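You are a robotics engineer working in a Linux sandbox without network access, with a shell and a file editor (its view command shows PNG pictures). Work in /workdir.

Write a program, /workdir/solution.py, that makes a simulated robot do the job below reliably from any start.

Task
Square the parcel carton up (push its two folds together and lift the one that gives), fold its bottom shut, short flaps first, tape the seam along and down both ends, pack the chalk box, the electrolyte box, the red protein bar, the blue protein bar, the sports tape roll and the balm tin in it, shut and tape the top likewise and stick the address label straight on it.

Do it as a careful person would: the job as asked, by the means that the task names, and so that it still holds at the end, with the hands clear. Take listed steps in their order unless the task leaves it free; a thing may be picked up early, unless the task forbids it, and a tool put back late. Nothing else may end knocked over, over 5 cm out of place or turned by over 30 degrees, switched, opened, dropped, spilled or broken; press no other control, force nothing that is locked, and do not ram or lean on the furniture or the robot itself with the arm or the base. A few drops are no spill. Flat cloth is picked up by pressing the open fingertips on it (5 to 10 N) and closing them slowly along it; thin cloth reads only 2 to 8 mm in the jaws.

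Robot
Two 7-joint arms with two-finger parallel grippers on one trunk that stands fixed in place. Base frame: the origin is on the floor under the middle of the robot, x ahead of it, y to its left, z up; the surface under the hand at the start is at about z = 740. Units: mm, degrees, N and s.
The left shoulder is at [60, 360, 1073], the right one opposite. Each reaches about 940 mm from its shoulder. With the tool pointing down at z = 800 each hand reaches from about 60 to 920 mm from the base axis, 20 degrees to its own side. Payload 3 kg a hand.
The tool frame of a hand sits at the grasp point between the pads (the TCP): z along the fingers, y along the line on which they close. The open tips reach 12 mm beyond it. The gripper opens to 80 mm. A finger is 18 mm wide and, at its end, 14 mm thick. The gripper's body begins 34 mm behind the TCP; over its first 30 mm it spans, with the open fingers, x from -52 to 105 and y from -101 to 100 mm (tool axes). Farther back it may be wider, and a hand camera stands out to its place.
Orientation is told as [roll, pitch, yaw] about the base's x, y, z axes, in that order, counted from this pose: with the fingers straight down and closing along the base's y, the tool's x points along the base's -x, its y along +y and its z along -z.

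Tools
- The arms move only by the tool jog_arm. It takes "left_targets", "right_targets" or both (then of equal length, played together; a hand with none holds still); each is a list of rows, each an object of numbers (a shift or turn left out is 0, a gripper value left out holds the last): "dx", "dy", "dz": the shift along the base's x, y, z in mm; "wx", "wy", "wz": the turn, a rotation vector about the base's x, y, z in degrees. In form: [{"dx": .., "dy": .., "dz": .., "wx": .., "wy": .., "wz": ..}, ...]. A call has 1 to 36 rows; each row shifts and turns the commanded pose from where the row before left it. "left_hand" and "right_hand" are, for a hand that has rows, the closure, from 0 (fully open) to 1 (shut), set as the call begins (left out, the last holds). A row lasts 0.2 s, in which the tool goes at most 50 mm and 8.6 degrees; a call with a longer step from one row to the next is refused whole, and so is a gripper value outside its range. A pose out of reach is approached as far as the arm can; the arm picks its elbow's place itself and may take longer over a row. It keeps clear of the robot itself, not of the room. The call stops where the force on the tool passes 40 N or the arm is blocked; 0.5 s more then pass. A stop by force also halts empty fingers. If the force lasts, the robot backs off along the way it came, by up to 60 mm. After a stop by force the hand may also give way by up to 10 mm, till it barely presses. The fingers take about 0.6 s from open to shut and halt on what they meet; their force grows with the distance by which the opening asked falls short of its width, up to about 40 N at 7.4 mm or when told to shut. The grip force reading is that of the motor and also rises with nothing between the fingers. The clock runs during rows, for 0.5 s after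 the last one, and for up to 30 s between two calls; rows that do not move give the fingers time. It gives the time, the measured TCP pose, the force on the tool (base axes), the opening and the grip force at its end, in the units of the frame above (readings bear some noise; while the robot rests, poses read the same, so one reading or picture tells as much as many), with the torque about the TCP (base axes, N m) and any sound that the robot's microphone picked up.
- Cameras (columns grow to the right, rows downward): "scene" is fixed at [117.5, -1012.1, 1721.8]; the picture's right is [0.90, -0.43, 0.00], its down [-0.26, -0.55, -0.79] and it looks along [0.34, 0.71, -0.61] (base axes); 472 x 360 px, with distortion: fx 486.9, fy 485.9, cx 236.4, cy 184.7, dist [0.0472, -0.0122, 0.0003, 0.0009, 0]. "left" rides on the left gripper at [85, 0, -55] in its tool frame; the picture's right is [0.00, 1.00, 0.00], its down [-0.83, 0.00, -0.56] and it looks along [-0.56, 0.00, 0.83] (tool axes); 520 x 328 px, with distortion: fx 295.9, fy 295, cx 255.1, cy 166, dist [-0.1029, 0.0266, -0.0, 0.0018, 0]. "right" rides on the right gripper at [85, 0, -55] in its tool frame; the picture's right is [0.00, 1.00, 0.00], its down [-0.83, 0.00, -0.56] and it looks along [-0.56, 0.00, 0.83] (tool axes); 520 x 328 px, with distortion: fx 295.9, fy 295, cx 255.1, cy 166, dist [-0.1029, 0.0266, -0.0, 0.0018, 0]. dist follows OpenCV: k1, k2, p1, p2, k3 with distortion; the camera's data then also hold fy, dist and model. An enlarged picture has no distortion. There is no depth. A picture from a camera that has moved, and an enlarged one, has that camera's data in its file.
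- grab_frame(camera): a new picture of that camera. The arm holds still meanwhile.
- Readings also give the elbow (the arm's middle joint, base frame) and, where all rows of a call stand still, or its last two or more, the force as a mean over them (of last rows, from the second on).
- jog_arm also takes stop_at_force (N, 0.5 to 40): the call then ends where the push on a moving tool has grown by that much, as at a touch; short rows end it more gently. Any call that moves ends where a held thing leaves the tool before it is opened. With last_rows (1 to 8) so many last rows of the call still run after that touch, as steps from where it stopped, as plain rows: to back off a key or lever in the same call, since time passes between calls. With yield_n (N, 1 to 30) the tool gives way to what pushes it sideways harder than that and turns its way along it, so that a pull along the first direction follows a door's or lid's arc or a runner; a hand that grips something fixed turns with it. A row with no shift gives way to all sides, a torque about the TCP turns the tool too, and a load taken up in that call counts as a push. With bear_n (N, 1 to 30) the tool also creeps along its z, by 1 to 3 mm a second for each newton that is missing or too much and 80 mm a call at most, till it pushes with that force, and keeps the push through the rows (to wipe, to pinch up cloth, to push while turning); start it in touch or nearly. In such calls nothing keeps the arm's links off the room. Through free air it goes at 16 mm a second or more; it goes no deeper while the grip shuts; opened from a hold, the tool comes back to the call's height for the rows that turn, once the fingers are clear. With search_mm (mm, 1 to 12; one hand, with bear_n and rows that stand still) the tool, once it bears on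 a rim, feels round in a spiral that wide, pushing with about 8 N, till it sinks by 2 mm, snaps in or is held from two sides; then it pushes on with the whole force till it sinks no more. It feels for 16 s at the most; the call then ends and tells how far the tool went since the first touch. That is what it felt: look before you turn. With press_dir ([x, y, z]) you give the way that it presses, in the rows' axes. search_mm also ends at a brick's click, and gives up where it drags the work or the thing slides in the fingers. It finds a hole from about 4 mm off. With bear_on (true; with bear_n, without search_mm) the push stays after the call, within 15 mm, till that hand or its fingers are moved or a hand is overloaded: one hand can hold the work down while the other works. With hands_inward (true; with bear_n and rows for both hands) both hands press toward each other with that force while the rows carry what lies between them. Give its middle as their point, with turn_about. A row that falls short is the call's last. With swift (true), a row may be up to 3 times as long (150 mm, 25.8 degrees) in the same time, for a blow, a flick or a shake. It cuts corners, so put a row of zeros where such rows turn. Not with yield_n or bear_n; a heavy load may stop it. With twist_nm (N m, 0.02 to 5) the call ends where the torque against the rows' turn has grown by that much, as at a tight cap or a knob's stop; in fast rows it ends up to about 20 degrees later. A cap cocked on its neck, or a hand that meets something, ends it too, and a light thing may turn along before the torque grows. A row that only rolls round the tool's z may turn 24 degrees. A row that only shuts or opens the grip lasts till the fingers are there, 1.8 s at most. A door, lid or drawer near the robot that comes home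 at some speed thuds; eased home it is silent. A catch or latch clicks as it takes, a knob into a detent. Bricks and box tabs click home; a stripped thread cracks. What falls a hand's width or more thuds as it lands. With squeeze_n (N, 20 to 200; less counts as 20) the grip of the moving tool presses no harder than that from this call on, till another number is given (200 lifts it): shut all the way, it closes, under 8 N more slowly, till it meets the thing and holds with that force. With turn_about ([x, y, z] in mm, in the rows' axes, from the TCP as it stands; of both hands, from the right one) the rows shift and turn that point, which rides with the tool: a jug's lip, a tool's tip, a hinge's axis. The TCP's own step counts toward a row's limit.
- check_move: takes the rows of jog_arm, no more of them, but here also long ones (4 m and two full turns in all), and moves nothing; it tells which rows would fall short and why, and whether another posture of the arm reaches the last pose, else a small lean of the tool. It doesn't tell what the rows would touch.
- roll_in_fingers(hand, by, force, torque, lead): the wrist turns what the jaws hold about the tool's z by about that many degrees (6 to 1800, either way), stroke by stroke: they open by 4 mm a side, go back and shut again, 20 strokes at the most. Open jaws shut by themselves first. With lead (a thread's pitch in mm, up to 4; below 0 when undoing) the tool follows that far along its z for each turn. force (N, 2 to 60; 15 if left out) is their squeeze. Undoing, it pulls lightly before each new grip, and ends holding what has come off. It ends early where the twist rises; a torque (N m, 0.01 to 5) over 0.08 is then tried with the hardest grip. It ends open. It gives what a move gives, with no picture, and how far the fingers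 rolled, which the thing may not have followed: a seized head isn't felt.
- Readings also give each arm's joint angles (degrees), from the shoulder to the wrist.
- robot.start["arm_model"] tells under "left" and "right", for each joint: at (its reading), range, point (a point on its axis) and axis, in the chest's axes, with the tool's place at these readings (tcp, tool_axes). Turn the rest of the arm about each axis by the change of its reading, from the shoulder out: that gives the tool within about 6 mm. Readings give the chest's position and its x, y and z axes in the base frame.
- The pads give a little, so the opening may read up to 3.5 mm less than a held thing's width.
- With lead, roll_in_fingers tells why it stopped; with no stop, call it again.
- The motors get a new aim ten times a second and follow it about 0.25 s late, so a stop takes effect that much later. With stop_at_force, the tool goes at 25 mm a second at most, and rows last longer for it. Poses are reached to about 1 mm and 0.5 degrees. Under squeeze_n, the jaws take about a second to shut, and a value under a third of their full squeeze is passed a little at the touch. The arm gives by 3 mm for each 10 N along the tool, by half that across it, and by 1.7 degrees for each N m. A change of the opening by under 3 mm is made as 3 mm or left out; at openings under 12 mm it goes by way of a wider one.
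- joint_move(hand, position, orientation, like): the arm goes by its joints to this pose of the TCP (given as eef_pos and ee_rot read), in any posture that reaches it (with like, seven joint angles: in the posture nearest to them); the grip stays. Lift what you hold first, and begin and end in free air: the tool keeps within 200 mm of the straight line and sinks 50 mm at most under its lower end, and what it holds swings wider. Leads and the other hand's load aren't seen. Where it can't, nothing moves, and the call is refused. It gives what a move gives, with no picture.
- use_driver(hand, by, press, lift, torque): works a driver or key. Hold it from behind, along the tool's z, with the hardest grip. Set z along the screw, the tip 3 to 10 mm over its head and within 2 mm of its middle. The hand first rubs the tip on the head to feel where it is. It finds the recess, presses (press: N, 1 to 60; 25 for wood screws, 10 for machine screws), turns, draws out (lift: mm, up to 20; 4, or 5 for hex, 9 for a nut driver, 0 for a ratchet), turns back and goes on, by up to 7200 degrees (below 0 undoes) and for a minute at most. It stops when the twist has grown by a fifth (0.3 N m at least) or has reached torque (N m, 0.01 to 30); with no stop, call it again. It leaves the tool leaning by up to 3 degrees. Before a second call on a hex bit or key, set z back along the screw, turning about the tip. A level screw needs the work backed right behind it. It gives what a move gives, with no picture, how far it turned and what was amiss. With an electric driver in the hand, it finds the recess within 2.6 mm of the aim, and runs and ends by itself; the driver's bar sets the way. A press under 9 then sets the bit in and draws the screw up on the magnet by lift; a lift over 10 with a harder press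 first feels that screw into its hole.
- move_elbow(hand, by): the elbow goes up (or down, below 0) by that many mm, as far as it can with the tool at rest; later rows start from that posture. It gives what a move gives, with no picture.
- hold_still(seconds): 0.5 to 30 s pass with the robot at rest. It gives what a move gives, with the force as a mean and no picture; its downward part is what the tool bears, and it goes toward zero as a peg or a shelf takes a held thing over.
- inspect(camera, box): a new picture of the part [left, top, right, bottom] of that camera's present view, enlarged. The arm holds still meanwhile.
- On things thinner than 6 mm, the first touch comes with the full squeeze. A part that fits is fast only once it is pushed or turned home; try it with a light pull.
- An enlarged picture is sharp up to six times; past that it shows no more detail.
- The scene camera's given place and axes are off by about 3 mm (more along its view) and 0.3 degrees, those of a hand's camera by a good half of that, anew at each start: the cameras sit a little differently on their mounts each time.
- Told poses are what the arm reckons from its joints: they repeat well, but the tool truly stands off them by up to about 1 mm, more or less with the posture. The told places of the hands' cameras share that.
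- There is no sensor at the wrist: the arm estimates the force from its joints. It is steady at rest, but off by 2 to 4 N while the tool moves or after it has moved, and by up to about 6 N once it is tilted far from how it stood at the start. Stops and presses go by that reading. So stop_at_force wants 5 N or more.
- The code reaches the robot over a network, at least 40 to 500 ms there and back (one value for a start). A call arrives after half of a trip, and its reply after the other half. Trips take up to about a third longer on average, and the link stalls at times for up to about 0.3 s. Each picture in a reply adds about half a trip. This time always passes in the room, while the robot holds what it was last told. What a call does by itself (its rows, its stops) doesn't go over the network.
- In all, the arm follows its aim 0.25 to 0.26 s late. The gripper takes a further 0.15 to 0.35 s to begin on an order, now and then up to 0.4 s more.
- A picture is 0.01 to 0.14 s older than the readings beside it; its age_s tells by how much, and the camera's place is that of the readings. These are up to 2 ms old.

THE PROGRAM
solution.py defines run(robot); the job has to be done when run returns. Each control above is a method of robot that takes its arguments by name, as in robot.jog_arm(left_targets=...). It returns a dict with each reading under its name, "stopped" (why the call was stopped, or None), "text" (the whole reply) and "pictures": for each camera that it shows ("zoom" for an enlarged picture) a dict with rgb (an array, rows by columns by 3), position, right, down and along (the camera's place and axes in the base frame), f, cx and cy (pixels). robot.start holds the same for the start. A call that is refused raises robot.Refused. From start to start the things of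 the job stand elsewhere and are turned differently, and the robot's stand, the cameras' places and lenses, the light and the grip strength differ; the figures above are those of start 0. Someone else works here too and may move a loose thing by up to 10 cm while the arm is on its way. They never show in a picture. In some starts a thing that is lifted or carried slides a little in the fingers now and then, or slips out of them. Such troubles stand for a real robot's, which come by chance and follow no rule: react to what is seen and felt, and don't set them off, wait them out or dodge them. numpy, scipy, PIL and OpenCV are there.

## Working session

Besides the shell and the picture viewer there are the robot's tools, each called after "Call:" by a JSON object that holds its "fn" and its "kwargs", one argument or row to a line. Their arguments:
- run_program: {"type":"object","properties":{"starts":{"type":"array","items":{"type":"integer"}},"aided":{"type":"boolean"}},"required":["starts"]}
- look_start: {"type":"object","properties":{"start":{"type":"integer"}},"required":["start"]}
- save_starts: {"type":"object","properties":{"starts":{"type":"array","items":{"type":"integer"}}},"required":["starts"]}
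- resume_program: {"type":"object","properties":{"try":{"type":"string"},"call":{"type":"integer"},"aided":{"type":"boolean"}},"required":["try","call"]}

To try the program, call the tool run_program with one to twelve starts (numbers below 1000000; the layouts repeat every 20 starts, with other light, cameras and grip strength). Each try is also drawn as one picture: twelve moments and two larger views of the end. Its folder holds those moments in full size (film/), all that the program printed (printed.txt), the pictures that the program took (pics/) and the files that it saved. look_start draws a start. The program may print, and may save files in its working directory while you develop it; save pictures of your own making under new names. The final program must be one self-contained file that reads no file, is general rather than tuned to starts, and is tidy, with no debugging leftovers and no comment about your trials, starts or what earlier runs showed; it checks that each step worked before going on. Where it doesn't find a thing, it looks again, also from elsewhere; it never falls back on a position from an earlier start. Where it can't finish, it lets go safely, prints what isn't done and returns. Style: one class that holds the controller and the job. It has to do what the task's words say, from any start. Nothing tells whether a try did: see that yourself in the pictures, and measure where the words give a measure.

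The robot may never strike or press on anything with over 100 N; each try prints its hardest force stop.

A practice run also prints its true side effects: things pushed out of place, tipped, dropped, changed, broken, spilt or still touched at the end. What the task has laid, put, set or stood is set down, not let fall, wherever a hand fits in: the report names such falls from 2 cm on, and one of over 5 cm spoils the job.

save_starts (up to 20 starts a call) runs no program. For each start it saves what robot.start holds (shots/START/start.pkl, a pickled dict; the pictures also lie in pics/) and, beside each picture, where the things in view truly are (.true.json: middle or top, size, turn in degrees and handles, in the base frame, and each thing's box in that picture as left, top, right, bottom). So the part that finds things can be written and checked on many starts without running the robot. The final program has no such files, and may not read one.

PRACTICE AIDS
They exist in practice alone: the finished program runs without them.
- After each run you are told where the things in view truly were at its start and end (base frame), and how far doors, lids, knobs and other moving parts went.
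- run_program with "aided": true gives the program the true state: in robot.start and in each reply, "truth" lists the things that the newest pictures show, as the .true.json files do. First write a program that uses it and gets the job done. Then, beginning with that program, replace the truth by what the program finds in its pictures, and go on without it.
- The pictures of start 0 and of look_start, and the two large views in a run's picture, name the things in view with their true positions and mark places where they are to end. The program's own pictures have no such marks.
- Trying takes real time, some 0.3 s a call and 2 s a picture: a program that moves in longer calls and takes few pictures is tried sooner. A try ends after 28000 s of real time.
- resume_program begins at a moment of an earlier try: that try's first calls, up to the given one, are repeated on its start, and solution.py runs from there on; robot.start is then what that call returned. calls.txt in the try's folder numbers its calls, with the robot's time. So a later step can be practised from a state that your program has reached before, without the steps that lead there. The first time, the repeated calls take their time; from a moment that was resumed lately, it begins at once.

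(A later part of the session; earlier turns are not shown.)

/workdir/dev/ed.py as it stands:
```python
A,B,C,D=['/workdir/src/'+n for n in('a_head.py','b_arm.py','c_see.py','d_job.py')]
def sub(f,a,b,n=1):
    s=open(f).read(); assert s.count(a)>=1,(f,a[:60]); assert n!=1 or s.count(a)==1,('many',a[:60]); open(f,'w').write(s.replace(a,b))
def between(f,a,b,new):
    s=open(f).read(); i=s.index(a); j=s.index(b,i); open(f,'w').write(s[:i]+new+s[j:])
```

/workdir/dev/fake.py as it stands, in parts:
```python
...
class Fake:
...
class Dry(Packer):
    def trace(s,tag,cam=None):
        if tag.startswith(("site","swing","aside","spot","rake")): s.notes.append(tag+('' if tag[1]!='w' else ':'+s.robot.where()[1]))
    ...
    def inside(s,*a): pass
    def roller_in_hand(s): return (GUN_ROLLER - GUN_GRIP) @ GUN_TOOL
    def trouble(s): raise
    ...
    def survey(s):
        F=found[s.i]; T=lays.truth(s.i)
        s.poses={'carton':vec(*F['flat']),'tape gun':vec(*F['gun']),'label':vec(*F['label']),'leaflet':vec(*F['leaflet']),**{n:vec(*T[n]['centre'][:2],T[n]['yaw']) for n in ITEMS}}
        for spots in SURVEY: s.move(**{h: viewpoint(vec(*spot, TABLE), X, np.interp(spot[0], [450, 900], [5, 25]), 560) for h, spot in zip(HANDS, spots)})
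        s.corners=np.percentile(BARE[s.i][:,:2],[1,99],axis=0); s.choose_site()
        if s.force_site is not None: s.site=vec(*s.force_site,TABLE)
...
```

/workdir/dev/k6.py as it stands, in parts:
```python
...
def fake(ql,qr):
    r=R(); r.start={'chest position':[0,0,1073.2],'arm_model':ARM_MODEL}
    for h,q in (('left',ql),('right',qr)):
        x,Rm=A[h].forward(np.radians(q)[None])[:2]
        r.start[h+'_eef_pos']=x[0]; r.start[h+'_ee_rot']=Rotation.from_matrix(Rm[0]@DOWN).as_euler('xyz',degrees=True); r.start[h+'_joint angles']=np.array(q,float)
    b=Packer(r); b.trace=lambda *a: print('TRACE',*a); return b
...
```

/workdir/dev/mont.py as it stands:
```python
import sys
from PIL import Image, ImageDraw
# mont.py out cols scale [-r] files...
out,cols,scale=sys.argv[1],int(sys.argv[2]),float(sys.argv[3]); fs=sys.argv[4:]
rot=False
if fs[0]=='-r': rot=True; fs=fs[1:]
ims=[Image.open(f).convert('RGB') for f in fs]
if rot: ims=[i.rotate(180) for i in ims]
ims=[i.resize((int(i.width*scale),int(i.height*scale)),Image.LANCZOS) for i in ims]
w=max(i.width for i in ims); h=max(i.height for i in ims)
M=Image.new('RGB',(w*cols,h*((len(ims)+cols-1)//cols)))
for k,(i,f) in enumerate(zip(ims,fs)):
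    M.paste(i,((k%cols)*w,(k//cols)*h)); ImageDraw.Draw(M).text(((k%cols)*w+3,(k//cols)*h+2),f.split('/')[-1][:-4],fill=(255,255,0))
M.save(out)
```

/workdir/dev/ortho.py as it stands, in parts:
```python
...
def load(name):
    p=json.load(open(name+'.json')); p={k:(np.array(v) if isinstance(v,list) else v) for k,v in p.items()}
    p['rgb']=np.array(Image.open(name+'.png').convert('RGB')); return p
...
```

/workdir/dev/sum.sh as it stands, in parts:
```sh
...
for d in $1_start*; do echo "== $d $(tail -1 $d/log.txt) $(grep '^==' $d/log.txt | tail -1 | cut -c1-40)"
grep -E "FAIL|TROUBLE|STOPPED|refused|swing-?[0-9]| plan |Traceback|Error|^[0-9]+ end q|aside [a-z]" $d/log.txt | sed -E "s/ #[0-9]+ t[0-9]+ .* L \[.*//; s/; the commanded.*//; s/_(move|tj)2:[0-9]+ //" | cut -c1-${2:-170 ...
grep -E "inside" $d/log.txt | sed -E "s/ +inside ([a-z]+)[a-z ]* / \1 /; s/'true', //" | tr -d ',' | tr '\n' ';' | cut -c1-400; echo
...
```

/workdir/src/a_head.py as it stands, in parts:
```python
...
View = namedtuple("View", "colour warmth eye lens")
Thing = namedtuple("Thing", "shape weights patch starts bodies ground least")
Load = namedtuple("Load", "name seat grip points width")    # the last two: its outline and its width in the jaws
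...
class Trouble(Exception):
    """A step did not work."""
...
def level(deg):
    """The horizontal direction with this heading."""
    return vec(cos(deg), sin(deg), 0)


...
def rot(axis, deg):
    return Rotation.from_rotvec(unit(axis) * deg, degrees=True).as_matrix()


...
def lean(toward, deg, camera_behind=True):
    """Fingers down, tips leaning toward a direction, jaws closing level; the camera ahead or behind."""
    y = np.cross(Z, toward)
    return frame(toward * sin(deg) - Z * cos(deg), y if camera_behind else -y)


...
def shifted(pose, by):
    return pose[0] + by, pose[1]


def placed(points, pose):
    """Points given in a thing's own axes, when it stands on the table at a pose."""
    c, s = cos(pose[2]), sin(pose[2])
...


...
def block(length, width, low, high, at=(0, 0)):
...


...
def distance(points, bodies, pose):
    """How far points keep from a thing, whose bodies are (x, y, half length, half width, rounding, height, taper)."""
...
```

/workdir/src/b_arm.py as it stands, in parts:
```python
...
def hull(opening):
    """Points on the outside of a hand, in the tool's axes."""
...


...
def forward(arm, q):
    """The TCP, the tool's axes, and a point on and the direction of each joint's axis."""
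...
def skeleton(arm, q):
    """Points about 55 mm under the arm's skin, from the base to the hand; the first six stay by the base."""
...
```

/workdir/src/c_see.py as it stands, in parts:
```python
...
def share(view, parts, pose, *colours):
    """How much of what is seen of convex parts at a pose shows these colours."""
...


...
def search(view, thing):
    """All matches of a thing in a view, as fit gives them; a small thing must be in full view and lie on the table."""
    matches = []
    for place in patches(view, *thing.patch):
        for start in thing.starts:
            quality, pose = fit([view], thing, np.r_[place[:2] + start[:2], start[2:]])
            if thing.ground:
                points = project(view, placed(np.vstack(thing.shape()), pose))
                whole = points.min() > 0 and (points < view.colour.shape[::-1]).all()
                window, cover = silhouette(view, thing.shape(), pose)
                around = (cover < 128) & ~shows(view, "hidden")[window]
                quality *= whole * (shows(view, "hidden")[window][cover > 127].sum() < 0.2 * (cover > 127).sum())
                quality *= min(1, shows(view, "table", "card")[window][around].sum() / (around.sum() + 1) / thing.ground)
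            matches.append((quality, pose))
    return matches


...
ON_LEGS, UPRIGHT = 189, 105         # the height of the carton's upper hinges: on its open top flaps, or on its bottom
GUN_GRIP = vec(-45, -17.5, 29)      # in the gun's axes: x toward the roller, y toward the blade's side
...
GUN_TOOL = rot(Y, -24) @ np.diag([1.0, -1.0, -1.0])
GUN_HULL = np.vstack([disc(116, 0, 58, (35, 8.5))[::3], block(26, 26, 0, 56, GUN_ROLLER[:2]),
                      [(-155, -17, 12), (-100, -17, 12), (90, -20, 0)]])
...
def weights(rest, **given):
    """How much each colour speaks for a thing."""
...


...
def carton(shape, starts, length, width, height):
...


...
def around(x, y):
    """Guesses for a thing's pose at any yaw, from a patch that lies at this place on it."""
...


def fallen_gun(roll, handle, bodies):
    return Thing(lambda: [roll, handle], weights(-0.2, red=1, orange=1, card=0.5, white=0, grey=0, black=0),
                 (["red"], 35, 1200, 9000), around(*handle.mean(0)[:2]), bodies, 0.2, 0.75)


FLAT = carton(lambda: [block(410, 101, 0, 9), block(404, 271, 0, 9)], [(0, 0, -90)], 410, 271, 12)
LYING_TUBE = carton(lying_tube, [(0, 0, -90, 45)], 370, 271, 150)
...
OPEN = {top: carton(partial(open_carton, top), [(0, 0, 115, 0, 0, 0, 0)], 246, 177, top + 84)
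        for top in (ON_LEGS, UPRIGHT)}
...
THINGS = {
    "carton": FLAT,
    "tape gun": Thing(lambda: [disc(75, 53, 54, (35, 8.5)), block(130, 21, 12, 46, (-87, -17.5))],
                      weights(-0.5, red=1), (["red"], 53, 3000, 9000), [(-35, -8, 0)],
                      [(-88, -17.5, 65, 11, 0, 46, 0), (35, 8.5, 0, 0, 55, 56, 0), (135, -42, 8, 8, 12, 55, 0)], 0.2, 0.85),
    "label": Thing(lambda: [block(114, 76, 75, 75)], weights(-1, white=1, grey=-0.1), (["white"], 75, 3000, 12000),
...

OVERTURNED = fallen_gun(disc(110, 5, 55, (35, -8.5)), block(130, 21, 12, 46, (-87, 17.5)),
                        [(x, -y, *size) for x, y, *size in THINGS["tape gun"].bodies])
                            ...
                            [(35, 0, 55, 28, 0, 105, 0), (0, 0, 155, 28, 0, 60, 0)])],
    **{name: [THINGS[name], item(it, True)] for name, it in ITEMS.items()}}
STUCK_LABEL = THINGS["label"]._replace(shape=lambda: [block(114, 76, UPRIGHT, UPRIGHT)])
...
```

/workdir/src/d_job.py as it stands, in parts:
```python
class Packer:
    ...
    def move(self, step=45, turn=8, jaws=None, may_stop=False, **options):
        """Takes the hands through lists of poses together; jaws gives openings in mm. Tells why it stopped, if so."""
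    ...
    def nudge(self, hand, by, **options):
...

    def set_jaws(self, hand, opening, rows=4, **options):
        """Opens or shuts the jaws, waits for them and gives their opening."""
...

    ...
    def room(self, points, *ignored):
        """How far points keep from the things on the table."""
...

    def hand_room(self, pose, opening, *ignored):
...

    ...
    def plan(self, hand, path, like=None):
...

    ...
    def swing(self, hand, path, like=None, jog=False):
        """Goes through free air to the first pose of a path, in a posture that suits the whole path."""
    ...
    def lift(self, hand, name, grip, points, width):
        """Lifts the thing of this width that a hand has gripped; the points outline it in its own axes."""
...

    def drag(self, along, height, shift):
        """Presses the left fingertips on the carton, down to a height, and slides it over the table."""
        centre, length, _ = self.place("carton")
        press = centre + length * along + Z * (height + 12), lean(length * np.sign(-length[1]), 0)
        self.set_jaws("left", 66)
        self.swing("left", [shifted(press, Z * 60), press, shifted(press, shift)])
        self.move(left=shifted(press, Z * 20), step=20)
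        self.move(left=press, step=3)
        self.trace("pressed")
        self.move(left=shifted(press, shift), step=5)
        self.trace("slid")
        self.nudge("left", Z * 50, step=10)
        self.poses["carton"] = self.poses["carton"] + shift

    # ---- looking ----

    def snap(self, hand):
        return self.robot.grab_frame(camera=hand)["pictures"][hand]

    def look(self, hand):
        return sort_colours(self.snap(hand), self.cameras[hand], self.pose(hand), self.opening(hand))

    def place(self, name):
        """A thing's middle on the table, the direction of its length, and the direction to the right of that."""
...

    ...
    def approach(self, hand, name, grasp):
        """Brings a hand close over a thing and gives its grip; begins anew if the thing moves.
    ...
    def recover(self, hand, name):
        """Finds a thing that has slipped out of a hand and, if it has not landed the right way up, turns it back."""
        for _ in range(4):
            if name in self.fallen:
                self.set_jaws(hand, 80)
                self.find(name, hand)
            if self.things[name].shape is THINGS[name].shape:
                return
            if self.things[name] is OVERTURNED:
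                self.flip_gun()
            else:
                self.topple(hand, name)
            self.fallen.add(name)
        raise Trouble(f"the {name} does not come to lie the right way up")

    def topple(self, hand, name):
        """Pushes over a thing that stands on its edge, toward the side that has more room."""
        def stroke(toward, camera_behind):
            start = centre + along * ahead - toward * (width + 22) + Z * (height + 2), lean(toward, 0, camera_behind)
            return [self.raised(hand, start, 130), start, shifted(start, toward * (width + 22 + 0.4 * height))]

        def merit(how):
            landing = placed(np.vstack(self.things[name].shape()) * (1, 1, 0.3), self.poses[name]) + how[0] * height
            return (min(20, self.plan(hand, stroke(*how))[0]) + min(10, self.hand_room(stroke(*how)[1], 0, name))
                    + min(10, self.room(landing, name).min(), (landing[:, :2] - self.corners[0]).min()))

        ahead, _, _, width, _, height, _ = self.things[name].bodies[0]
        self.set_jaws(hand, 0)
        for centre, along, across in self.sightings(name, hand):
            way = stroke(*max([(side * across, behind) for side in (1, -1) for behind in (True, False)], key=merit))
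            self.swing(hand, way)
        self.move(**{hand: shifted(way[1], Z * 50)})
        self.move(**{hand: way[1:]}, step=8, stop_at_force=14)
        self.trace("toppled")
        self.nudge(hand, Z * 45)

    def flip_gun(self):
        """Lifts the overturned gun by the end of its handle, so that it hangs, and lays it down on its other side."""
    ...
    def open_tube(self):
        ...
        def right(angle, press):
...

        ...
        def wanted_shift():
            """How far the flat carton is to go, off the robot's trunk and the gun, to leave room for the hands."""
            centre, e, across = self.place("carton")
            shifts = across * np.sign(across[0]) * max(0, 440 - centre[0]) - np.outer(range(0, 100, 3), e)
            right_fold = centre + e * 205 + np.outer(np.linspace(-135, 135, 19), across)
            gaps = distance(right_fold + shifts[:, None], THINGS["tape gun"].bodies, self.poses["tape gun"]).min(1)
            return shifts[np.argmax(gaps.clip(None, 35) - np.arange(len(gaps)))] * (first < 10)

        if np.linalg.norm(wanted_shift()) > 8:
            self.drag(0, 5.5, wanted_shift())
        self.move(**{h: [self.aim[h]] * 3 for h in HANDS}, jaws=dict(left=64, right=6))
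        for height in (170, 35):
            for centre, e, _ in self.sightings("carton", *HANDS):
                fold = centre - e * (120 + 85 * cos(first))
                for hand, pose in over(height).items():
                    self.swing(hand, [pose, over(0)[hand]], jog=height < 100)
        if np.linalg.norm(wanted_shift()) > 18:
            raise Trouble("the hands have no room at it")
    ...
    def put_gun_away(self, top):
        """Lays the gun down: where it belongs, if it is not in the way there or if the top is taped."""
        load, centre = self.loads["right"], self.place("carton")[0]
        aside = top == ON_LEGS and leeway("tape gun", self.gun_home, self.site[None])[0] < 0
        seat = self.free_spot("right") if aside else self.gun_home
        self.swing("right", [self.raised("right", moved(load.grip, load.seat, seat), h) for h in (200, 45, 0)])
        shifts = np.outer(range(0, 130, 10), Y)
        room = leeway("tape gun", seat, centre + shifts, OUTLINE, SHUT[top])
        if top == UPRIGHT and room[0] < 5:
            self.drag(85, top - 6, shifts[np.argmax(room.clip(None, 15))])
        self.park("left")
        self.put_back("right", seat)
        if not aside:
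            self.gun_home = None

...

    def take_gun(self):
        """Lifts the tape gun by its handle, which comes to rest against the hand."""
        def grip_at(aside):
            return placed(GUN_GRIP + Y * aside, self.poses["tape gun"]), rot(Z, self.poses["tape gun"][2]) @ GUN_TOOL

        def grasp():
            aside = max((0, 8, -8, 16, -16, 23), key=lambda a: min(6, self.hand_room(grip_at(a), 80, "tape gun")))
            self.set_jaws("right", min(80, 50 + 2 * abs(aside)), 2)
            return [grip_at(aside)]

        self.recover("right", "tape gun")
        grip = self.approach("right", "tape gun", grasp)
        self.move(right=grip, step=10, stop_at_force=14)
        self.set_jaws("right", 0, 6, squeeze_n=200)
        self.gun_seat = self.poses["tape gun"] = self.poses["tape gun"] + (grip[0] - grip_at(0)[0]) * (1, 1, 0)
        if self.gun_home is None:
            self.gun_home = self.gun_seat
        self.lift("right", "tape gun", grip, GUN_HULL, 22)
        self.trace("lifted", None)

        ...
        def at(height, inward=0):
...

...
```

```bash
cd /workdir/runs; for s in 2 8 10 12; do echo "=== $s"; sed -n '/== drop/,$p' 088_start$s/log.txt | grep -v -E "^ +(left|right) |lifted|0.00 0.00 0.00 *$|q0.00 None" | sed -E 's/_(move|tj)2:[0-9]+ //; s/; the commanded.*//; s/ #[0-9]+ t[0-9]+ .* L \[[^ ]* o[0-9.]* m[0-9]*//' | cut -c1-130 | head -44; done
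```

```text
=== 2
== drop step 1 #10 t8
14   see tape gun q0.99 [637, -306, 2] err 0.2 0.3 0.2 
15   see tape gun q0.98 [637, -306, 2] err -0.1 0.0 0.3 
17 dropped R [-1,-2,-1] o34.2 m35
   TRUE [([546.0, -302.0, 966.0], 79.0, 47)]
== redo step 2 #37 t65
23   see tape gun q0.00 [557, 342, 74]  FAIL
      forms 0.00 0.61 0.54
24   see tape gun q0.61 [399, 157, 221]  FAIL
29   see tape gun q0.00 [387, 298, 111]  FAIL
      forms 0.00 0.53 0.56
30   see tape gun q0.56 [414, 157, 220]  FAIL
TROUBLE _redo:1790 take_gun:1357 recover:929 Trouble('the tape gun is not to be found')
31 trouble R [1,0,0] o80.0 m56 thud, thud
36   see tape gun q0.00 [557, 340, 73]  FAIL
      forms 0.00 0.61 0.54
37   see tape gun q0.61 [399, 157, 221]  FAIL
42   see tape gun q0.00 [388, 297, 112]  FAIL
      forms 0.00 0.53 0.57
43   see tape gun q0.57 [413, 157, 220]  FAIL
TROUBLE _redo:1790 take_gun:1357 recover:929 Trouble('the tape gun is not to be found')
44 trouble R [1,-2,0] o80.0 m56
49   see tape gun q0.00 [560, 339, 72]  FAIL
      forms 0.00 0.60 0.53
50   see tape gun q0.60 [398, 157, 220]  FAIL
55   see tape gun q0.00 [373, 293, 146]  FAIL
      forms 0.00 0.51 0.57
56   see tape gun q0.57 [416, 155, 221]  FAIL
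TROUBLE _redo:1790 take_gun:1357 recover:929 Trouble('the tape gun is not to be found')
57 trouble R [1,0,-1] o80.0 m56
end t202 cpu 20
=== 8
== drop step 1 #10 t9
14   see tape gun q0.99 [680, -311, 1] err -0.2 1.0 0.7 
15   see tape gun q0.97 [679, -311, 1] err -0.5 0.6 0.8 
17 dropped R [-1,2,1] o0.0 m29
   TRUE [([457.0, -401.0, 769.0], 7.0, 0)]
== redo step 2 #37 t65
      forms 0.68 0.00 0.00 ([457.0, -401.0, 769.0], 7.0, 0)
19   see tape gun q0.68 [525, -399, 144] err 68.2 1.8 -42.6 FAIL
      forms 0.69 0.00 0.00 ([457.0, -401.0, 769.0], 7.0, 0)
20   see tape gun q0.69 [525, -399, 145] err 68.3 2.2 -42.4 FAIL
      forms 0.98 0.88 0.85 ([457.0, -401.0, 769.0], 7.0, 0)
21   see tape gun q0.98 [457, -399, 8] err 0.0 1.9 0.6 
22   see tape gun q0.98 [457, -400, 8] err -0.2 1.2 0.9 
23   see tape gun q0.99 [457, -400, 8] err 0.2 1.2 0.9 
== drop step 3 #68 t126
26   see tape gun q0.99 [680, -327, 2] err 0.1 0.7 0.7 
27   see tape gun q0.97 [680, -328, 2] err -0.1 0.5 1.0 
29 dropped R [0,1,0] o0.0 m32 thud, thud
   TRUE [([630.0, -403.0, 769.0], 64.0, 0)]
== redo step 4 #91 t169
      forms 0.97 0.85 0.85 ([630.0, -403.0, 769.0], 64.0, 0)
31   see tape gun q0.97 [630, -401, 64] err -0.1 2.3 0.2 
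32   see tape gun q0.99 [629, -402, 64] err -1.0 1.4 0.2 
33   see tape gun q0.99 [629, -402, 65] err -0.9 1.4 0.8 
== drop step 5 #116 t216
36   see tape gun q0.99 [677, -327, 2] err -0.0 0.9 0.6 
37   see tape gun q0.97 [677, -328, 2] err -0.3 0.4 0.9 
39 dropped R [1,0,-1] o0.0 m37
   TRUE [([460.0, -222.0, 770.0], 2.0, 174)]
== redo step 6 #141 t260
      forms 0.00 0.00 0.00 ([460.0, -222.0, 770.0], 2.0, 174)
41   see tape gun q0.00 [465, -220, 2] err 5.2 2.0 0.0 FAIL
      forms 0.00 0.00 0.00 ([460.0, -222.0, 770.0], 2.0, 174)
42   see tape gun q0.00 [428, -247, 191] err -31.9 -25.3 9.5 FAIL
      forms 0.54 0.87 0.88 ([460.0, -222.0, 770.0], 2.0, 174)
43   see tape gun q0.88 [396, -229, 167] err -64.0 -6.9 -15.2 
      plan right room 5 [ 404. -253.  977.]
44   see tape gun q0.90 [399, -217, 155] err -61.4 4.7 -27.0 
      plan right room 6 [ 395. -228.  977.]
45 toppled R [0,1,1] o0.0 m18
      forms 0.54 0.85 0.81 ([460.0, -222.0, 770.0], 2.0, 174)
46   see tape gun q0.85 [462, -221, 2] err 1.6 1.0 0.2 
      plan right room 1 [ 425. -126.  899.]
47   see tape gun q0.94 [462, -219, 4] err 2.1 2.9 1.8 
=== 10
== drop step 1 #10 t12
14   see tape gun q0.99 [587, -355, 2] err 0.0 0.7 0.4 
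15   see tape gun q0.99 [587, -355, 3] err 0.2 0.6 0.7 
17 dropped R [1,1,0] o0.0 m26
   TRUE [([609.0, -415.0, 769.0], 88.0, 0)]
== redo step 2 #37 t79
      forms 0.85 0.95 0.84 ([609.0, -415.0, 769.0], 88.0, 0)
19   see tape gun q0.95 [613, -413, 123] err 4.3 2.1 35.1 
20   see tape gun q0.88 [592, -369, 118] err -17.5 46.4 30.3 
21   see tape gun q0.90 [608, -382, 131] err -1.0 33.4 42.7 
22   see tape gun q0.90 [608, -391, 127] err -0.9 23.7 39.3 
TROUBLE _redo:1790 take_gun:1357 recover:933 flip_gun:980 approach:894 Trouble("stopped in row 2 (right hand): the force on the to
23 trouble R [-1,1,2] o60.0 m25
24   see tape gun q0.89 [601, -382, 123] err -7.9 32.6 35.2 
TROUBLE _redo:1790 take_gun:1357 recover:933 flip_gun:980 approach:894 Trouble("stopped in row 2 (right hand): the force on the to
25 trouble R [-2,2,1] o60.0 m28
26   see tape gun q0.89 [600, -382, 120] err -9.4 32.8 32.2 
TROUBLE _redo:1790 take_gun:1357 recover:933 flip_gun:980 approach:894 Trouble("stopped in row 2 (right hand): the force on the to
27 trouble R [-1,1,2] o60.0 m28
end t172 cpu 12
=== 12
== drop step 1 #10 t9
14   see tape gun q0.99 [683, -299, 4] err 0.5 -0.3 -0.0 
15   see tape gun q0.98 [682, -299, 4] err 0.3 -0.1 0.4 
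17 dropped R [-1,1,0] o0.0 m28 thud
   TRUE [([592.0, -159.0, 778.0], -87.0, 177)]
== redo step 2 #37 t65
      forms 0.00 0.00 0.00 ([592.0, -159.0, 778.0], -87.0, 177)
      forms 0.00 0.00 0.00 ([592.0, -159.0, 778.0], -87.0, 177)
      forms 0.00 0.00 0.00 ([592.0, -159.0, 778.0], -87.0, 177)
      forms 0.00 0.00 0.00 ([592.0, -159.0, 778.0], -87.0, 177)
      forms 0.00 0.00 0.00 ([592.0, -159.0, 778.0], -87.0, 177)
23   see tape gun q0.00 [551, 356, 88] err -40.9 515.0 -4.8 FAIL
      forms 0.00 0.68 0.59 ([592.0, -159.0, 778.0], -87.0, 177)
24   see tape gun q0.68 [395, 188, 199] err -197.2 347.0 15.9 FAIL
      forms 0.00 0.00 0.00 ([592.0, -159.0, 778.0], -87.0, 177)
      forms 0.00 0.00 0.00 ([592.0, -159.0, 778.0], -87.0, 177)
29   see tape gun q0.00 [385, 283, 112] err -207.2 442.4 18.8 FAIL
      forms 0.00 0.66 0.64
30   see tape gun q0.66 [394, 194, 198]  FAIL
TROUBLE _redo:1790 take_gun:1357 recover:929 Trouble('the tape gun is not to be found')
31 trouble R [-1,-1,-1] o80.1 m56
      forms 0.00 0.00 0.00 ([592.0, -159.0, 778.0], -87.0, 177)
      forms 0.00 0.00 0.00 ([592.0, -159.0, 778.0], -87.0, 177)
      forms 0.00 0.00 0.00 ([592.0, -159.0, 778.0], -87.0, 177)
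      forms 0.00 0.00 0.00 ([592.0, -159.0, 778.0], -87.0, 177)
      forms 0.00 0.00 0.00 ([592.0, -159.0, 778.0], -87.0, 177)
36   see tape gun q0.00 [553, 357, 88] err -38.7 515.8 -4.8 FAIL
      forms 0.00 0.67 0.58 ([592.0, -159.0, 778.0], -87.0, 177)
37   see tape gun q0.67 [394, 188, 199] err -198.4 346.9 15.7 FAIL
      forms 0.00 0.00 0.00 ([592.0, -159.0, 778.0], -87.0, 177)
      forms 0.00 0.00 0.00 ([592.0, -159.0, 778.0], -87.0, 177)
42   see tape gun q0.00 [385, 283, 112] err -207.3 442.5 18.6 FAIL
      forms 0.00 0.66 0.64
43   see tape gun q0.66 [395, 196, 198]  FAIL
TROUBLE _redo:1790 take_gun:1357 recover:929 Trouble('the tape gun is not to be found')
44 trouble R [-1,-1,-2] o80.1 m56
      forms 0.00 0.00 0.00 ([592.0, -159.0, 778.0], -87.0, 177)
      forms 0.00 0.00 0.00 ([592.0, -159.0, 778.0], -87.0, 177)
46   see tape gun q0.00 [429, 21, 192] err -163.4 179.7 9.3 FAIL
      forms 0.00 0.00 0.00 ([592.0, -159.0, 778.0], -87.0, 177)
      forms 0.00 0.00 0.00 ([592.0, -159.0, 778.0], -87.0, 177)
      forms 0.00 0.00 0.00 ([592.0, -159.0, 778.0], -87.0, 177)
49   see tape gun q0.00 [562, 357, 87] err -29.6 516.2 -6.3 FAIL
      forms 0.00 0.67 0.58 ([592.0, -159.0, 778.0], -87.0, 177)
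```

```bash
cd /workdir/runs; python3 ../dev/mont.py /tmp/m.png 4 0.72 088_start8/s046_tape.png 088_start8/s047_tape.png 088_start10/s019_tape.png 088_start12/s018_tape.png; sed -n '/^47 /,$p' 088_start8/log.txt | sed -E 's/ #[0-9]+ t[0-9]+ .* L \[[^ ]* o[0-9.]* m[0-9]*//' | cut -c1-130
```

```text
47   see tape gun q0.94 [462, -219, 4] err 2.1 2.9 1.8 
48   see tape gun q0.99 [461, -222, 2] err 1.3 -0.3 -0.1 
49 hangs R [1,1,-5] o22.0 m25
50 turned R [0,2,-3] o22.0 m63
51 laid R [2,0,-1] o22.0 m31
      forms 0.97 0.85 0.79 ([691.0, -327.0, 769.0], 2.0, 0)
52   see tape gun q0.97 [692, -326, 362] err 1.4 1.2 0.4 
53   see tape gun q0.99 [692, -327, 363] err 0.6 0.4 0.5 
54   see tape gun q0.97 [691, -327, 363] err 0.3 0.3 0.9 
55 lifted R [1,3,-4] o22.0 g34 m43
end t401 cpu 23Traceback (most recent call last):
  File "/workdir/runs/../dev/mont.py", line 7, in <module>
    ims=[Image.open(f).convert('RGB') for f in fs]
         ~~~~~~~~~~^^^
    fp = builtins.open(filename, "rb")
FileNotFoundError: [Errno 2] No such file or directory: '088_start12/s018_tape.png'
```

View /tmp/m.png

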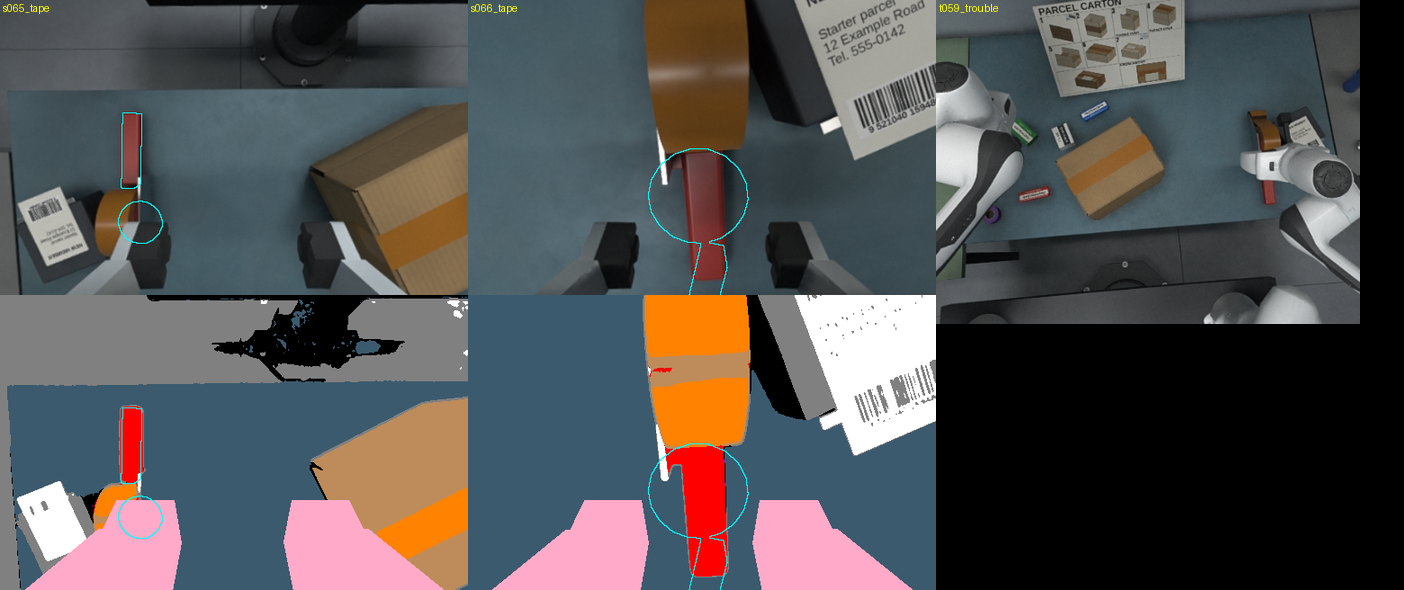

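```bash
cd /workdir/runs; ls 088_start12/s0*tape.png | head -3; python3 ../dev/mont.py /tmp/m.png 4 0.7 088_start8/s046_tape.png 088_start8/s047_tape.png 088_start10/s019_tape.png 088_start12/s019_tape.png
```

```text
088_start12/s014_tape.png
088_start12/s015_tape.png
088_start12/s019_tape.png
```

View /tmp/m.png

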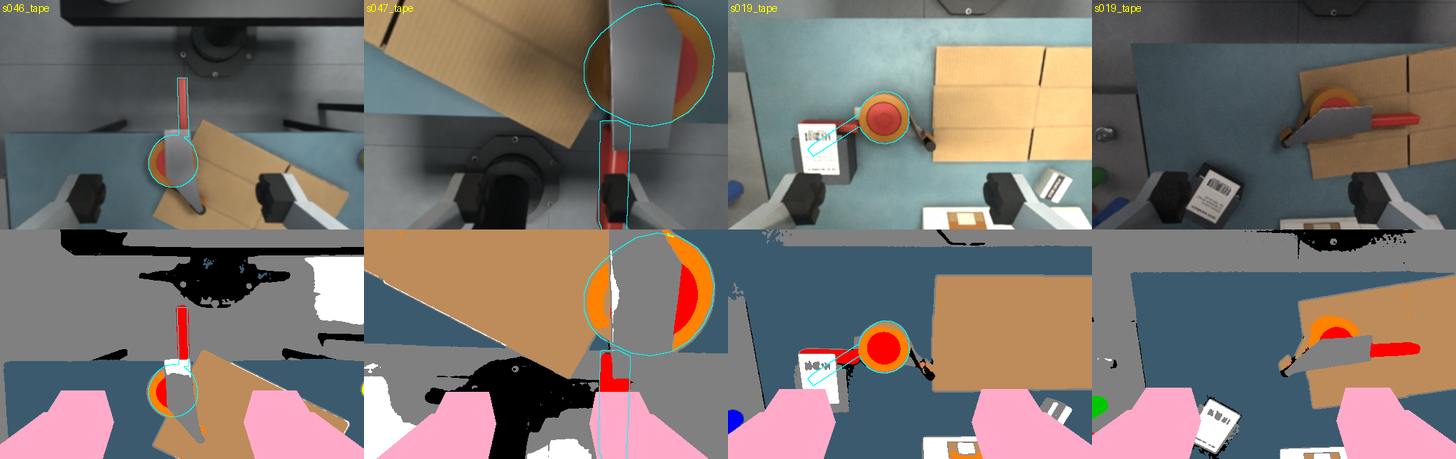

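```bash
cd /workdir; cat > /tmp/e3.py <<'E'
exec(open('/workdir/dev/ed.py').read())
sub(A,'Thing = namedtuple("Thing", "shape weights patch starts bodies ground least")','Thing = namedtuple("Thing", "shape weights patch starts bodies ground least marks", defaults=[()])')
sub(C,'''            matches.append((quality, pose))
''','''            for part, *colours in thing.marks:
                quality *= min(1, 2 * share(view, [part], pose, *colours))
            matches.append((quality, pose))
''')
between(C,"def fallen_gun(","FLAT = carton(",'''def fallen_gun(handle, bodies, *marks):
    return Thing(lambda: [handle], weights(-1, red=1), (["red"], 35, 1200, 9000), around(*handle.mean(0)[:2]),
                 bodies, 0.01, 0.7, marks)


''')
between(C,"OVERTURNED = ","    **{name: [THINGS[name]",'''OVERTURNED = fallen_gun(block(118, 21, 12, 46, (-93, 17.5)), [(x, -y, *size) for x, y, *size in THINGS["tape gun"].bodies],
                        (block(110, 36, 57, 57, (30, 2)), "grey", "white"), (block(44, 14, 50, 50, (35, -48)), "orange", "red"))
ON_EDGE = fallen_gun(block(126, 34, 10, 32, (-88, 0)), [(35, 0, 55, 28, 0, 105, 0), (0, 0, 155, 28, 0, 60, 0)],
                     (block(70, 36, 90, 90, (35, 0)), "orange"), (block(30, 30, 105, 105, (35, 0)), "orange", "card"))
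FORMS = {   # how a thing may lie after a fall; the first is the right way
    "tape gun": [THINGS["tape gun"]._replace(starts=around(35, 8.5) + around(-10, 0), least=0.75), OVERTURNED, ON_EDGE],
''')
E
python3 /tmp/e3.py; cat > dev/t_gun.py <<'E'
import glob,pickle,re,sys,time
for f in sorted(glob.glob('/workdir/src/[a-c]_*.py')): exec(compile(open(f).read(),f,'exec'))
for spec in sys.argv[1:]:
    d,ks=spec.split(':')
    for k in ks.split(','):
        S=pickle.load(open(f'/workdir/runs/{d}/s{int(k):03d}.pkl','rb')); v=View(*S['views'][0]); t0=time.time(); name=S['name']
        out=[max(search(v,f),key=lambda m:m[0],default=(0,np.zeros(3))) for f in FORMS[name]]
        print(d,k,*['%.2f%s'%(q,p.round().astype(int).tolist() if q>.3 else '') for q,p in out],[(t['centre'],t['yaw'],t['tilt']) for n,t in S['truth'].items() if n.endswith(name)],'%.1fs'%(time.time()-t0))
E
python3 dev/t_gun.py 088_start8:19,20,21,31,41,42,43,46,52 088_start10:19 088_start12:19,20,21,24 088_start2:24,30 087_start111:63,64,65,67 087_start108:101,103,106,97,96
```

```text
088_start8 19 0.68[525, -399, 144] 0.00 0.00 [([457.0, -401.0, 769.0], 7.0, 0)] 1.4s
088_start8 20 0.69[525, -399, 144] 0.00 0.00 [([457.0, -401.0, 769.0], 7.0, 0)] 1.2s
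088_start8 21 0.98[457, -399, 8] 0.41[417, -442, 225] 0.69[457, -415, 10] [([457.0, -401.0, 769.0], 7.0, 0)] 2.2s
088_start8 31 0.97[630, -401, 64] 0.01 0.72[645, -407, 67] [([630.0, -403.0, 769.0], 64.0, 0)] 2.3s
088_start8 41 0.00 0.00 0.00 [([460.0, -222.0, 770.0], 2.0, 174)] 0.2s
088_start8 42 0.00 0.00 0.00 [([460.0, -222.0, 770.0], 2.0, 174)] 0.2s
088_start8 43 0.54[377, -213, 156] 0.93[455, -219, 363] 0.00 [([460.0, -222.0, 770.0], 2.0, 174)] 1.3s
088_start8 46 0.54[376, -209, 152] 0.62[457, -222, 2] 0.00 [([460.0, -222.0, 770.0], 2.0, 174)] 1.1s
088_start8 52 0.97[693, -326, 3] 0.02 0.71[695, -344, 1] [([691.0, -327.0, 769.0], 2.0, 0)] 2.3s
088_start10 19 0.86[608, -414, 89] 0.03 0.13 [([609.0, -415.0, 769.0], 88.0, 0)] 1.4s
088_start12 19 0.50[592, -96, 63] 0.76[592, -145, 272] 0.30[557, -209, 248] [([592.0, -159.0, 778.0], -87.0, 177)] 1.3s
088_start12 20 0.00 0.76[591, -143, 272] 0.25 [([592.0, -159.0, 778.0], -87.0, 177)] 0.4s
088_start12 21 0.00 0.00 0.00 [([592.0, -159.0, 778.0], -87.0, 177)] 0.0s
088_start12 24 0.58[599, -78, 72] 0.92[594, -156, 273] 0.00 [([592.0, -159.0, 778.0], -87.0, 177)] 1.5s
088_start2 24 0.00 0.00 0.00 [] 0.2s
088_start2 30 0.00 0.00 0.00 [] 0.2s
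087_start111 63 0.47[458, -509, 157] 0.00 0.96[536, -510, 359] [] 1.1s
087_start111 64 0.00 0.00 0.00 [] 0.2s
087_start111 65 0.55[456, -506, 158] 0.01 0.91[534, -512, -2] [] 1.1s
087_start111 67 0.45[459, -512, 161] 0.00 0.96[537, -508, 360] [] 1.3s
087_start108 101 0.86[617, 310, 133] 0.90[609, 308, -47] [([611.0, 310.0, 756.0], -50.0, 90)] 0.1s
087_start108 103 0.74[613, 310, 135] 0.94[610, 311, -50] [([611.0, 310.0, 756.0], -50.0, 90)] 0.1s
087_start108 106 0.74[612, 311, -44] 0.94[610, 311, -50] [([611.0, 310.0, 756.0], -50.0, 90)] 0.1s
087_start108 97 0.89[548, 336, 22] 0.73[547, 333, 203] [([550.0, 339.0, 749.0], 22.0, 0)] 0.1s
087_start108 96 0.00 0.00 [([550.0, 339.0, 749.0], 22.0, 0)] 0.1s
```

```bash
cd /workdir; cat > /tmp/e4.py <<'E'
exec(open('/workdir/dev/ed.py').read())
sub(C,'''def fallen_gun(handle, bodies, *marks):''','''def fallen_gun(handle, bodies, least, *marks):''')
sub(C,"bodies, 0.01, 0.7, marks)","bodies, 0.01, least, marks)")
between(C,"OVERTURNED = ","FORMS = {",'''OVERTURNED = fallen_gun(
    block(118, 21, 12, 46, (-93, 17.5)), [(x, -y, *size) for x, y, *size in THINGS["tape gun"].bodies], 0.58,
    (block(110, 36, 57, 57, (30, 2)), "grey", "white"), (block(44, 14, 50, 50, (35, -48)), "orange", "red"))
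ON_EDGE = fallen_gun(
    block(126, 34, 10, 32, (-88, 0)), [(35, 0, 55, 28, 0, 105, 0), (0, 0, 155, 28, 0, 60, 0)], 0.76,
    (block(70, 36, 90, 90, (35, 0)), "orange"), (block(30, 30, 105, 105, (35, 0)), "orange", "card"))
''')
between(D,"    def drag(self, along","    # ---- looking ----",'''    def drag(self, hand, name, press, shift):
        """Presses a hand's fingertips on a thing and slides that over the table."""
        self.swing(hand, [shifted(press, Z * 60), press, shifted(press, shift)])
        self.move(**{hand: shifted(press, Z * 20)}, step=20)
        self.move(**{hand: press}, step=3)
        self.trace("pressed")
        self.move(**{hand: shifted(press, shift)}, step=5)
        self.trace("slid")
        self.nudge(hand, Z * 50, step=10)
        self.poses[name] = self.poses[name] + shift

    def drag_carton(self, along, height, shift):
        centre, length, _ = self.place("carton")
        self.set_jaws("left", 66)
        self.drag("left", "carton", (centre + length * along + Z * (height + 12), lean(length * np.sign(-length[1]), 0)),
                  shift)

''')
sub(D,"self.drag(0, 5.5, wanted_shift())","self.drag_carton(0, 5.5, wanted_shift())")
sub(D,"self.drag(85, top - 6,","self.drag_carton(85, top - 6,")
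between(D,"    def take_gun(self):","    def roller_in_hand",'''    def gun_grip(self, pose):
        """The room that the hand has at the gun in a pose, and its grip, which may be off the handle's middle."""
        grips = [(placed(GUN_GRIP + Y * off, pose), rot(Z, pose[2]) @ GUN_TOOL) for off in (0, 8, -8, 16, -16, 23, -23)]
        return max([(min(6, self.hand_room(grip, 80, "tape gun")), grip) for grip in grips], key=lambda both: both[0])

    def free_gun(self):
        """Presses on the gun's hub and slides it to where the hand has room to take it."""
        def merit(shift):
            points = placed(GUN_HULL, pose + shift)
            return (self.gun_grip(pose + shift)[0] - 0.03 * np.linalg.norm(shift)
                    + min(10, self.room(points, "tape gun").min(), (points[:12, :2] - self.corners[0]).min()))

        pose = self.poses["tape gun"]
        shift = max((level(a) * d for a in range(0, 360, 20) for d in range(30, 151, 20)), key=merit)
        press = max([(placed((35, 8.5, 62), pose), lean(level(a), 0)) for a in range(0, 360, 20)], key=lambda at: min(
            15, self.hand_room(at, 30, "tape gun"), self.plan("right", [at, shifted(at, shift)])[0]))
        self.set_jaws("right", 30)
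        self.drag("right", "tape gun", press, shift)
        self.fallen.add("tape gun")

    def take_gun(self):
        """Lifts the tape gun by its handle, which comes to rest against the hand."""
        def off_middle(grip):
            return (grip[0] - placed(GUN_GRIP, self.poses["tape gun"])) * (1, 1, 0)

        def grasp():
            grip = self.gun_grip(self.poses["tape gun"])[1]
            self.set_jaws("right", min(80, 50 + 2 * np.linalg.norm(off_middle(grip))), 2)
            return [grip]

        self.recover("right", "tape gun")
        grip = self.approach("right", "tape gun", grasp)
        self.move(right=grip, step=10, stop_at_force=14)
        self.set_jaws("right", 0, 6, squeeze_n=200)
        self.gun_seat = self.poses["tape gun"] = self.poses["tape gun"] + off_middle(grip)
        if self.gun_home is None:
            self.gun_home = self.gun_seat
        self.lift("right", "tape gun", grip, GUN_HULL, 22)
        self.trace("lifted", None)

''')
between(D,'''            if self.things[name].shape is THINGS[name].shape:''','''    def topple(''','''            if self.things[name] is OVERTURNED:
                self.flip_gun()
            elif self.things[name].shape is not THINGS[name].shape:
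                self.topple(hand, name)
            elif name == "tape gun" and self.gun_grip(self.poses[name])[0] < -4:
                self.free_gun()
            else:
                return
            self.fallen.add(name)
        raise Trouble(f"the {name} does not come to lie the right way")

''')
sub(D,'''        self.drag("right", "tape gun", press, shift)
        self.fallen.add("tape gun")
''','''        self.drag("right", "tape gun", press, shift)
''')
sub(D,"if it has not landed the right way up, turns it back.","if it has landed badly, lays it right.")
E
python3 /tmp/e4.py; cat > /tmp/g.py <<'E'
import sys; sys.argv=['x']; exec(open('/workdir/dev/fake.py').read().split("if __name__")[0])
o=[]
for i in range(20):
    r=Fake(i); b=Dry(r); r.b=b; b.i=i; b.notes=[]; b.force_site=None; b.survey(); a=b.gun_grip(b.poses['tape gun'])[0]; b.poses.pop('carton'); o.append('%d:%.0f/%.0f'%(i,a,b.gun_grip(b.poses['tape gun'])[0]))
print(*o)
E
python3 /tmp/g.py
```

```text
0:6/6 1:6/6 2:6/6 3:6/6 4:6/6 5:6/6 6:6/6 7:2/2 8:6/6 9:6/6 10:6/6 11:6/6 12:6/6 13:6/6 14:6/6 15:2/6 16:6/6 17:6/6 18:6/6 19:6/6
```

```bash
cd /workdir; sed -n '/== pack the chalk/,$p' runs/087_start111/log.txt | sed -E 's/_(move|tj)2:[0-9]+ //; s/; the commanded.*//' | cut -c1-190 | head -20; ls runs/087_start111/t1*trouble.png
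```

```text
== pack the chalk box step 7 #483 t934
122   see chalk box q0.89 [645, 121, 19] err -4.2 -0.2 -0.0 
123   see chalk box q0.91 [648, 121, 19] err -1.4 0.1 0.4 
124 room 24 #490 t948  L [2,0,0] o76.3 m62 R [4,-1,-3] o49.0 m38
TROUBLE pack:1369 pick:1404 Trouble('stopped in row 5 (left hand): the arm was blocked (forearm on something outside)
125 trouble #492 t952 [589, -5, 792] -63.0 89  L [0,-1,-1] o76.3 m57 R [4,-1,-1] o49.0 m38
     left [676, 129, 780] [25, 42, -4, 103, 2, 31, -141]
     right [395, -336, 1232] [10, -44, -9, 136, 6, 82, -67]
end t952 cpu 38
runs/087_start111/t125_trouble.png
```

```bash
cd /workdir; cat > /tmp/g.py <<'E'
import sys; sys.argv=['x']; exec(open('/workdir/dev/fake.py').read().split("if __name__")[0])
r=Fake(11); arm=r.arms['left']; q=np.radians([[25, 42, -4, 103, 2, 31, -141]])
sk=skeleton(arm,q)[0]; tcp,R,p,a=forward(arm,q); print(tcp.round(),R[0].round(2)); pose=(513,-41,117)
for k in range(10,22): print(k,sk[k].round(),distance(sk[k],OPEN[UPRIGHT].bodies,pose).round())
h=tcp[0]+hull(76)@R[0].T; d=distance(h,OPEN[UPRIGHT].bodies,pose); print(d.min(),hull(76)[d.argmin()])
E
python3 /tmp/g.py
```

```text
[[679. 123. 786.]] [[ 0.95  0.32  0.08]
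 [ 0.32 -0.95 -0.  ]
 [ 0.07  0.02 -1.  ]]
10 [ 381.  235. 1186.] 257.0
11 [ 452.  221. 1120.] 191.0
12 [ 524.  206. 1054.] 125.0
13 [595. 191. 987.] 101.0
14 [612. 174. 997.] 100.0
15 [ 628.  157. 1006.] 104.0
16 [ 644.  140. 1016.] 111.0
17 [ 661.  123. 1025.] 118.0
18 [664. 123. 983.] 121.0
19 [667. 123. 941.] 123.0
20 [671. 123. 898.] 126.0
21 [674. 123. 856.] 129.0
74.63516808214595 [-52.  18. -80.]
```

View /workdir/runs/087_start111/t125_trouble.png

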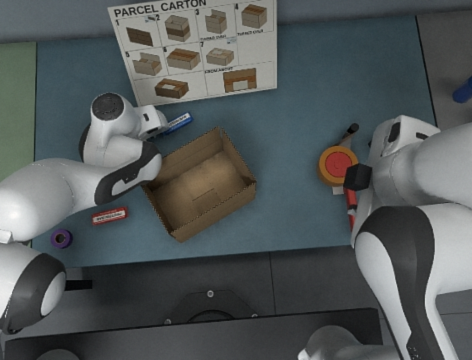

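```bash
cd /workdir; cat >> /tmp/g.py <<'E'
print(p[0].round(), a[0].round(2))
r2=r.arms['right']; print(forward(r2,r2.at[None])[3][0].round(2), np.degrees(r2.at).round())
for off in (-120,-100,-80,-40,0,40): print(off, (p[0,4]+off*a[0,5]).round(), distance(p[0,4]+off*a[0,5],OPEN[UPRIGHT].bodies,pose).round())
E
python3 /tmp/g.py | tail -28; cat dev/col.py | head -30
```

```text
21 [674. 123. 856.] 129.0
74.63516808214595 [-52.  18. -80.]
[[  60.  360. 1073.]
 [  60.  360. 1073.]
 [ 252.  271. 1308.]
 [ 309.  250. 1253.]
 [ 581.  154.  986.]
 [ 581.  154.  986.]
 [ 672.  123.  886.]] [[ 0.    0.   -1.  ]
 [ 0.42  0.91  0.  ]
 [-0.61  0.28 -0.74]
 [ 0.37  0.93  0.05]
 [-0.55  0.18  0.82]
 [ 0.35  0.94  0.03]
 [-0.08  0.    1.  ]]
[[ 0.    0.    1.  ]
 [-0.16  0.99  0.  ]
 [-0.15 -0.02  0.99]
 [-0.26  0.97 -0.02]
 [ 0.82  0.21 -0.53]
 [-0.25  0.97 -0.  ]
 [-0.   -0.   -1.  ]] [  9.  -9.   6. 130.   1.  58.  14.]
-120 [540.  41. 983.] 54.0
-100 [547.  60. 983.] 54.0
-80 [553.  79. 984.] 55.0
-40 [567. 116. 985.] 56.0
0 [581. 154. 986.] 64.0
40 [595. 191. 987.] 101.0
import numpy as np
from kin import *
from base import *
def seg(a,b,n): return a[:,None]+(b-a)[:,None]*np.linspace(0,1,n)[None,:,None]
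HAND=np.array([[0,y,z,32] for y in (-72,-36,0,36,72) for z in (-62,-78)]+[[92,0,-65,22],[60,0,-85,10],[-36,0,-62,20],[0,0,-5,14],[55,0,-125,32]],float)
def spheres(arm,q):
    """(n,k,3) centres and (k,) radii"""
    x,R,P,A=bfk(arm,q); fd=P[:,4]-P[:,3]; f=A[:,4]*np.sign((A[:,4]*fd).sum(1))[:,None]; z=R[:,:,2]
    parts=[(seg(P[:,0]-V(0,0,300),P[:,0],4),68),(seg(P[:,0]-A[:,1]*60,P[:,0]+A[:,1]*60,2),62),(seg(P[:,0],P[:,0]+(P[:,2]-P[:,0])*.8,4),60),
      (seg(P[:,3]-A[:,3]*50,P[:,3]+A[:,3]*50,3),60),(seg(P[:,4]-f*340,P[:,4]-f*210,3),60),(seg(P[:,4]-f*170+A[:,5]*65,P[:,4]-f*50+A[:,5]*80,3),36),
      (seg(P[:,4]-A[:,5]*5,P[:,4]+A[:,5]*70,2),54),(seg(x-z*245,x-z*130,3),48)]
    C=np.concatenate([p for p,r in parts]+[x[:,None]+np.einsum('nij,kj->nki',R,HAND[:,:3])],1)
    return C,np.concatenate([np.full(p.shape[1],r) for p,r in parts]+[HAND[:,3]])
GUN=np.array([[u,-17.5,0,20] for u in (-140,-110,-80,-50)]+[[35+28*np.cos(t),8.5+28*np.sin(t),0,36] for t in np.arange(6)*1.047]+[[135,-40,0,28],[95,-30,0,30]],float)
def gun_spheres(roller,s,alpha):
    a=np.radians(alpha); u=-Z*np.cos(a)+s*np.sin(a); v=-s*np.cos(a)-Z*np.sin(a)
    return roller+(GUN[:,:3]-V(141.5,-50.5,0))@np.array([u,v,np.cross(u,v)]),GUN[:,3]
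def gap(Ca,ra,Cb,rb):
    return (np.linalg.norm(Ca[...,:,None,:]-Cb[...,None,:,:],axis=-1)-ra[:,None]-rb[None,:]).min((-1,-2))
def follow(h,path,q0=None,null=0.03):
    s=ARM[h]; q=s.at[None].copy() if q0 is None else np.radians(q0).reshape(-1,7)
    x,R,_,_=s.fk(q[0]); p=x; out=[];E=[]
    for p1,R1 in path:
        rv=Rot.from_matrix(R1@R.T).as_rotvec(); k=int(max(1,np.linalg.norm(p1-p)/50,np.linalg.norm(rv)/0.2))
        for i in range(1,k+1): q,e,P=bik(s,p+(p1-p)*i/k,Rot.from_rotvec(rv*i/k).as_matrix()@R,q,it=6,null=null)
        out.append(q[0]); E.append(e[0]); p,R=p1,R1
    return np.array(out),np.array(E)
def postures(h,p,R,n=40,seed=0,null=0.03):
    s=ARM[h]; q=np.random.default_rng(seed).uniform(s.lo*0.7,s.hi*0.7,(n,7)); q[:,0]*=.6; q[:,2]*=.6
    q,e,P=bik(s,p,R,q,it=40,null=null); m=np.degrees(np.minimum(q-s.lo,s.hi-q)).min(1)
```

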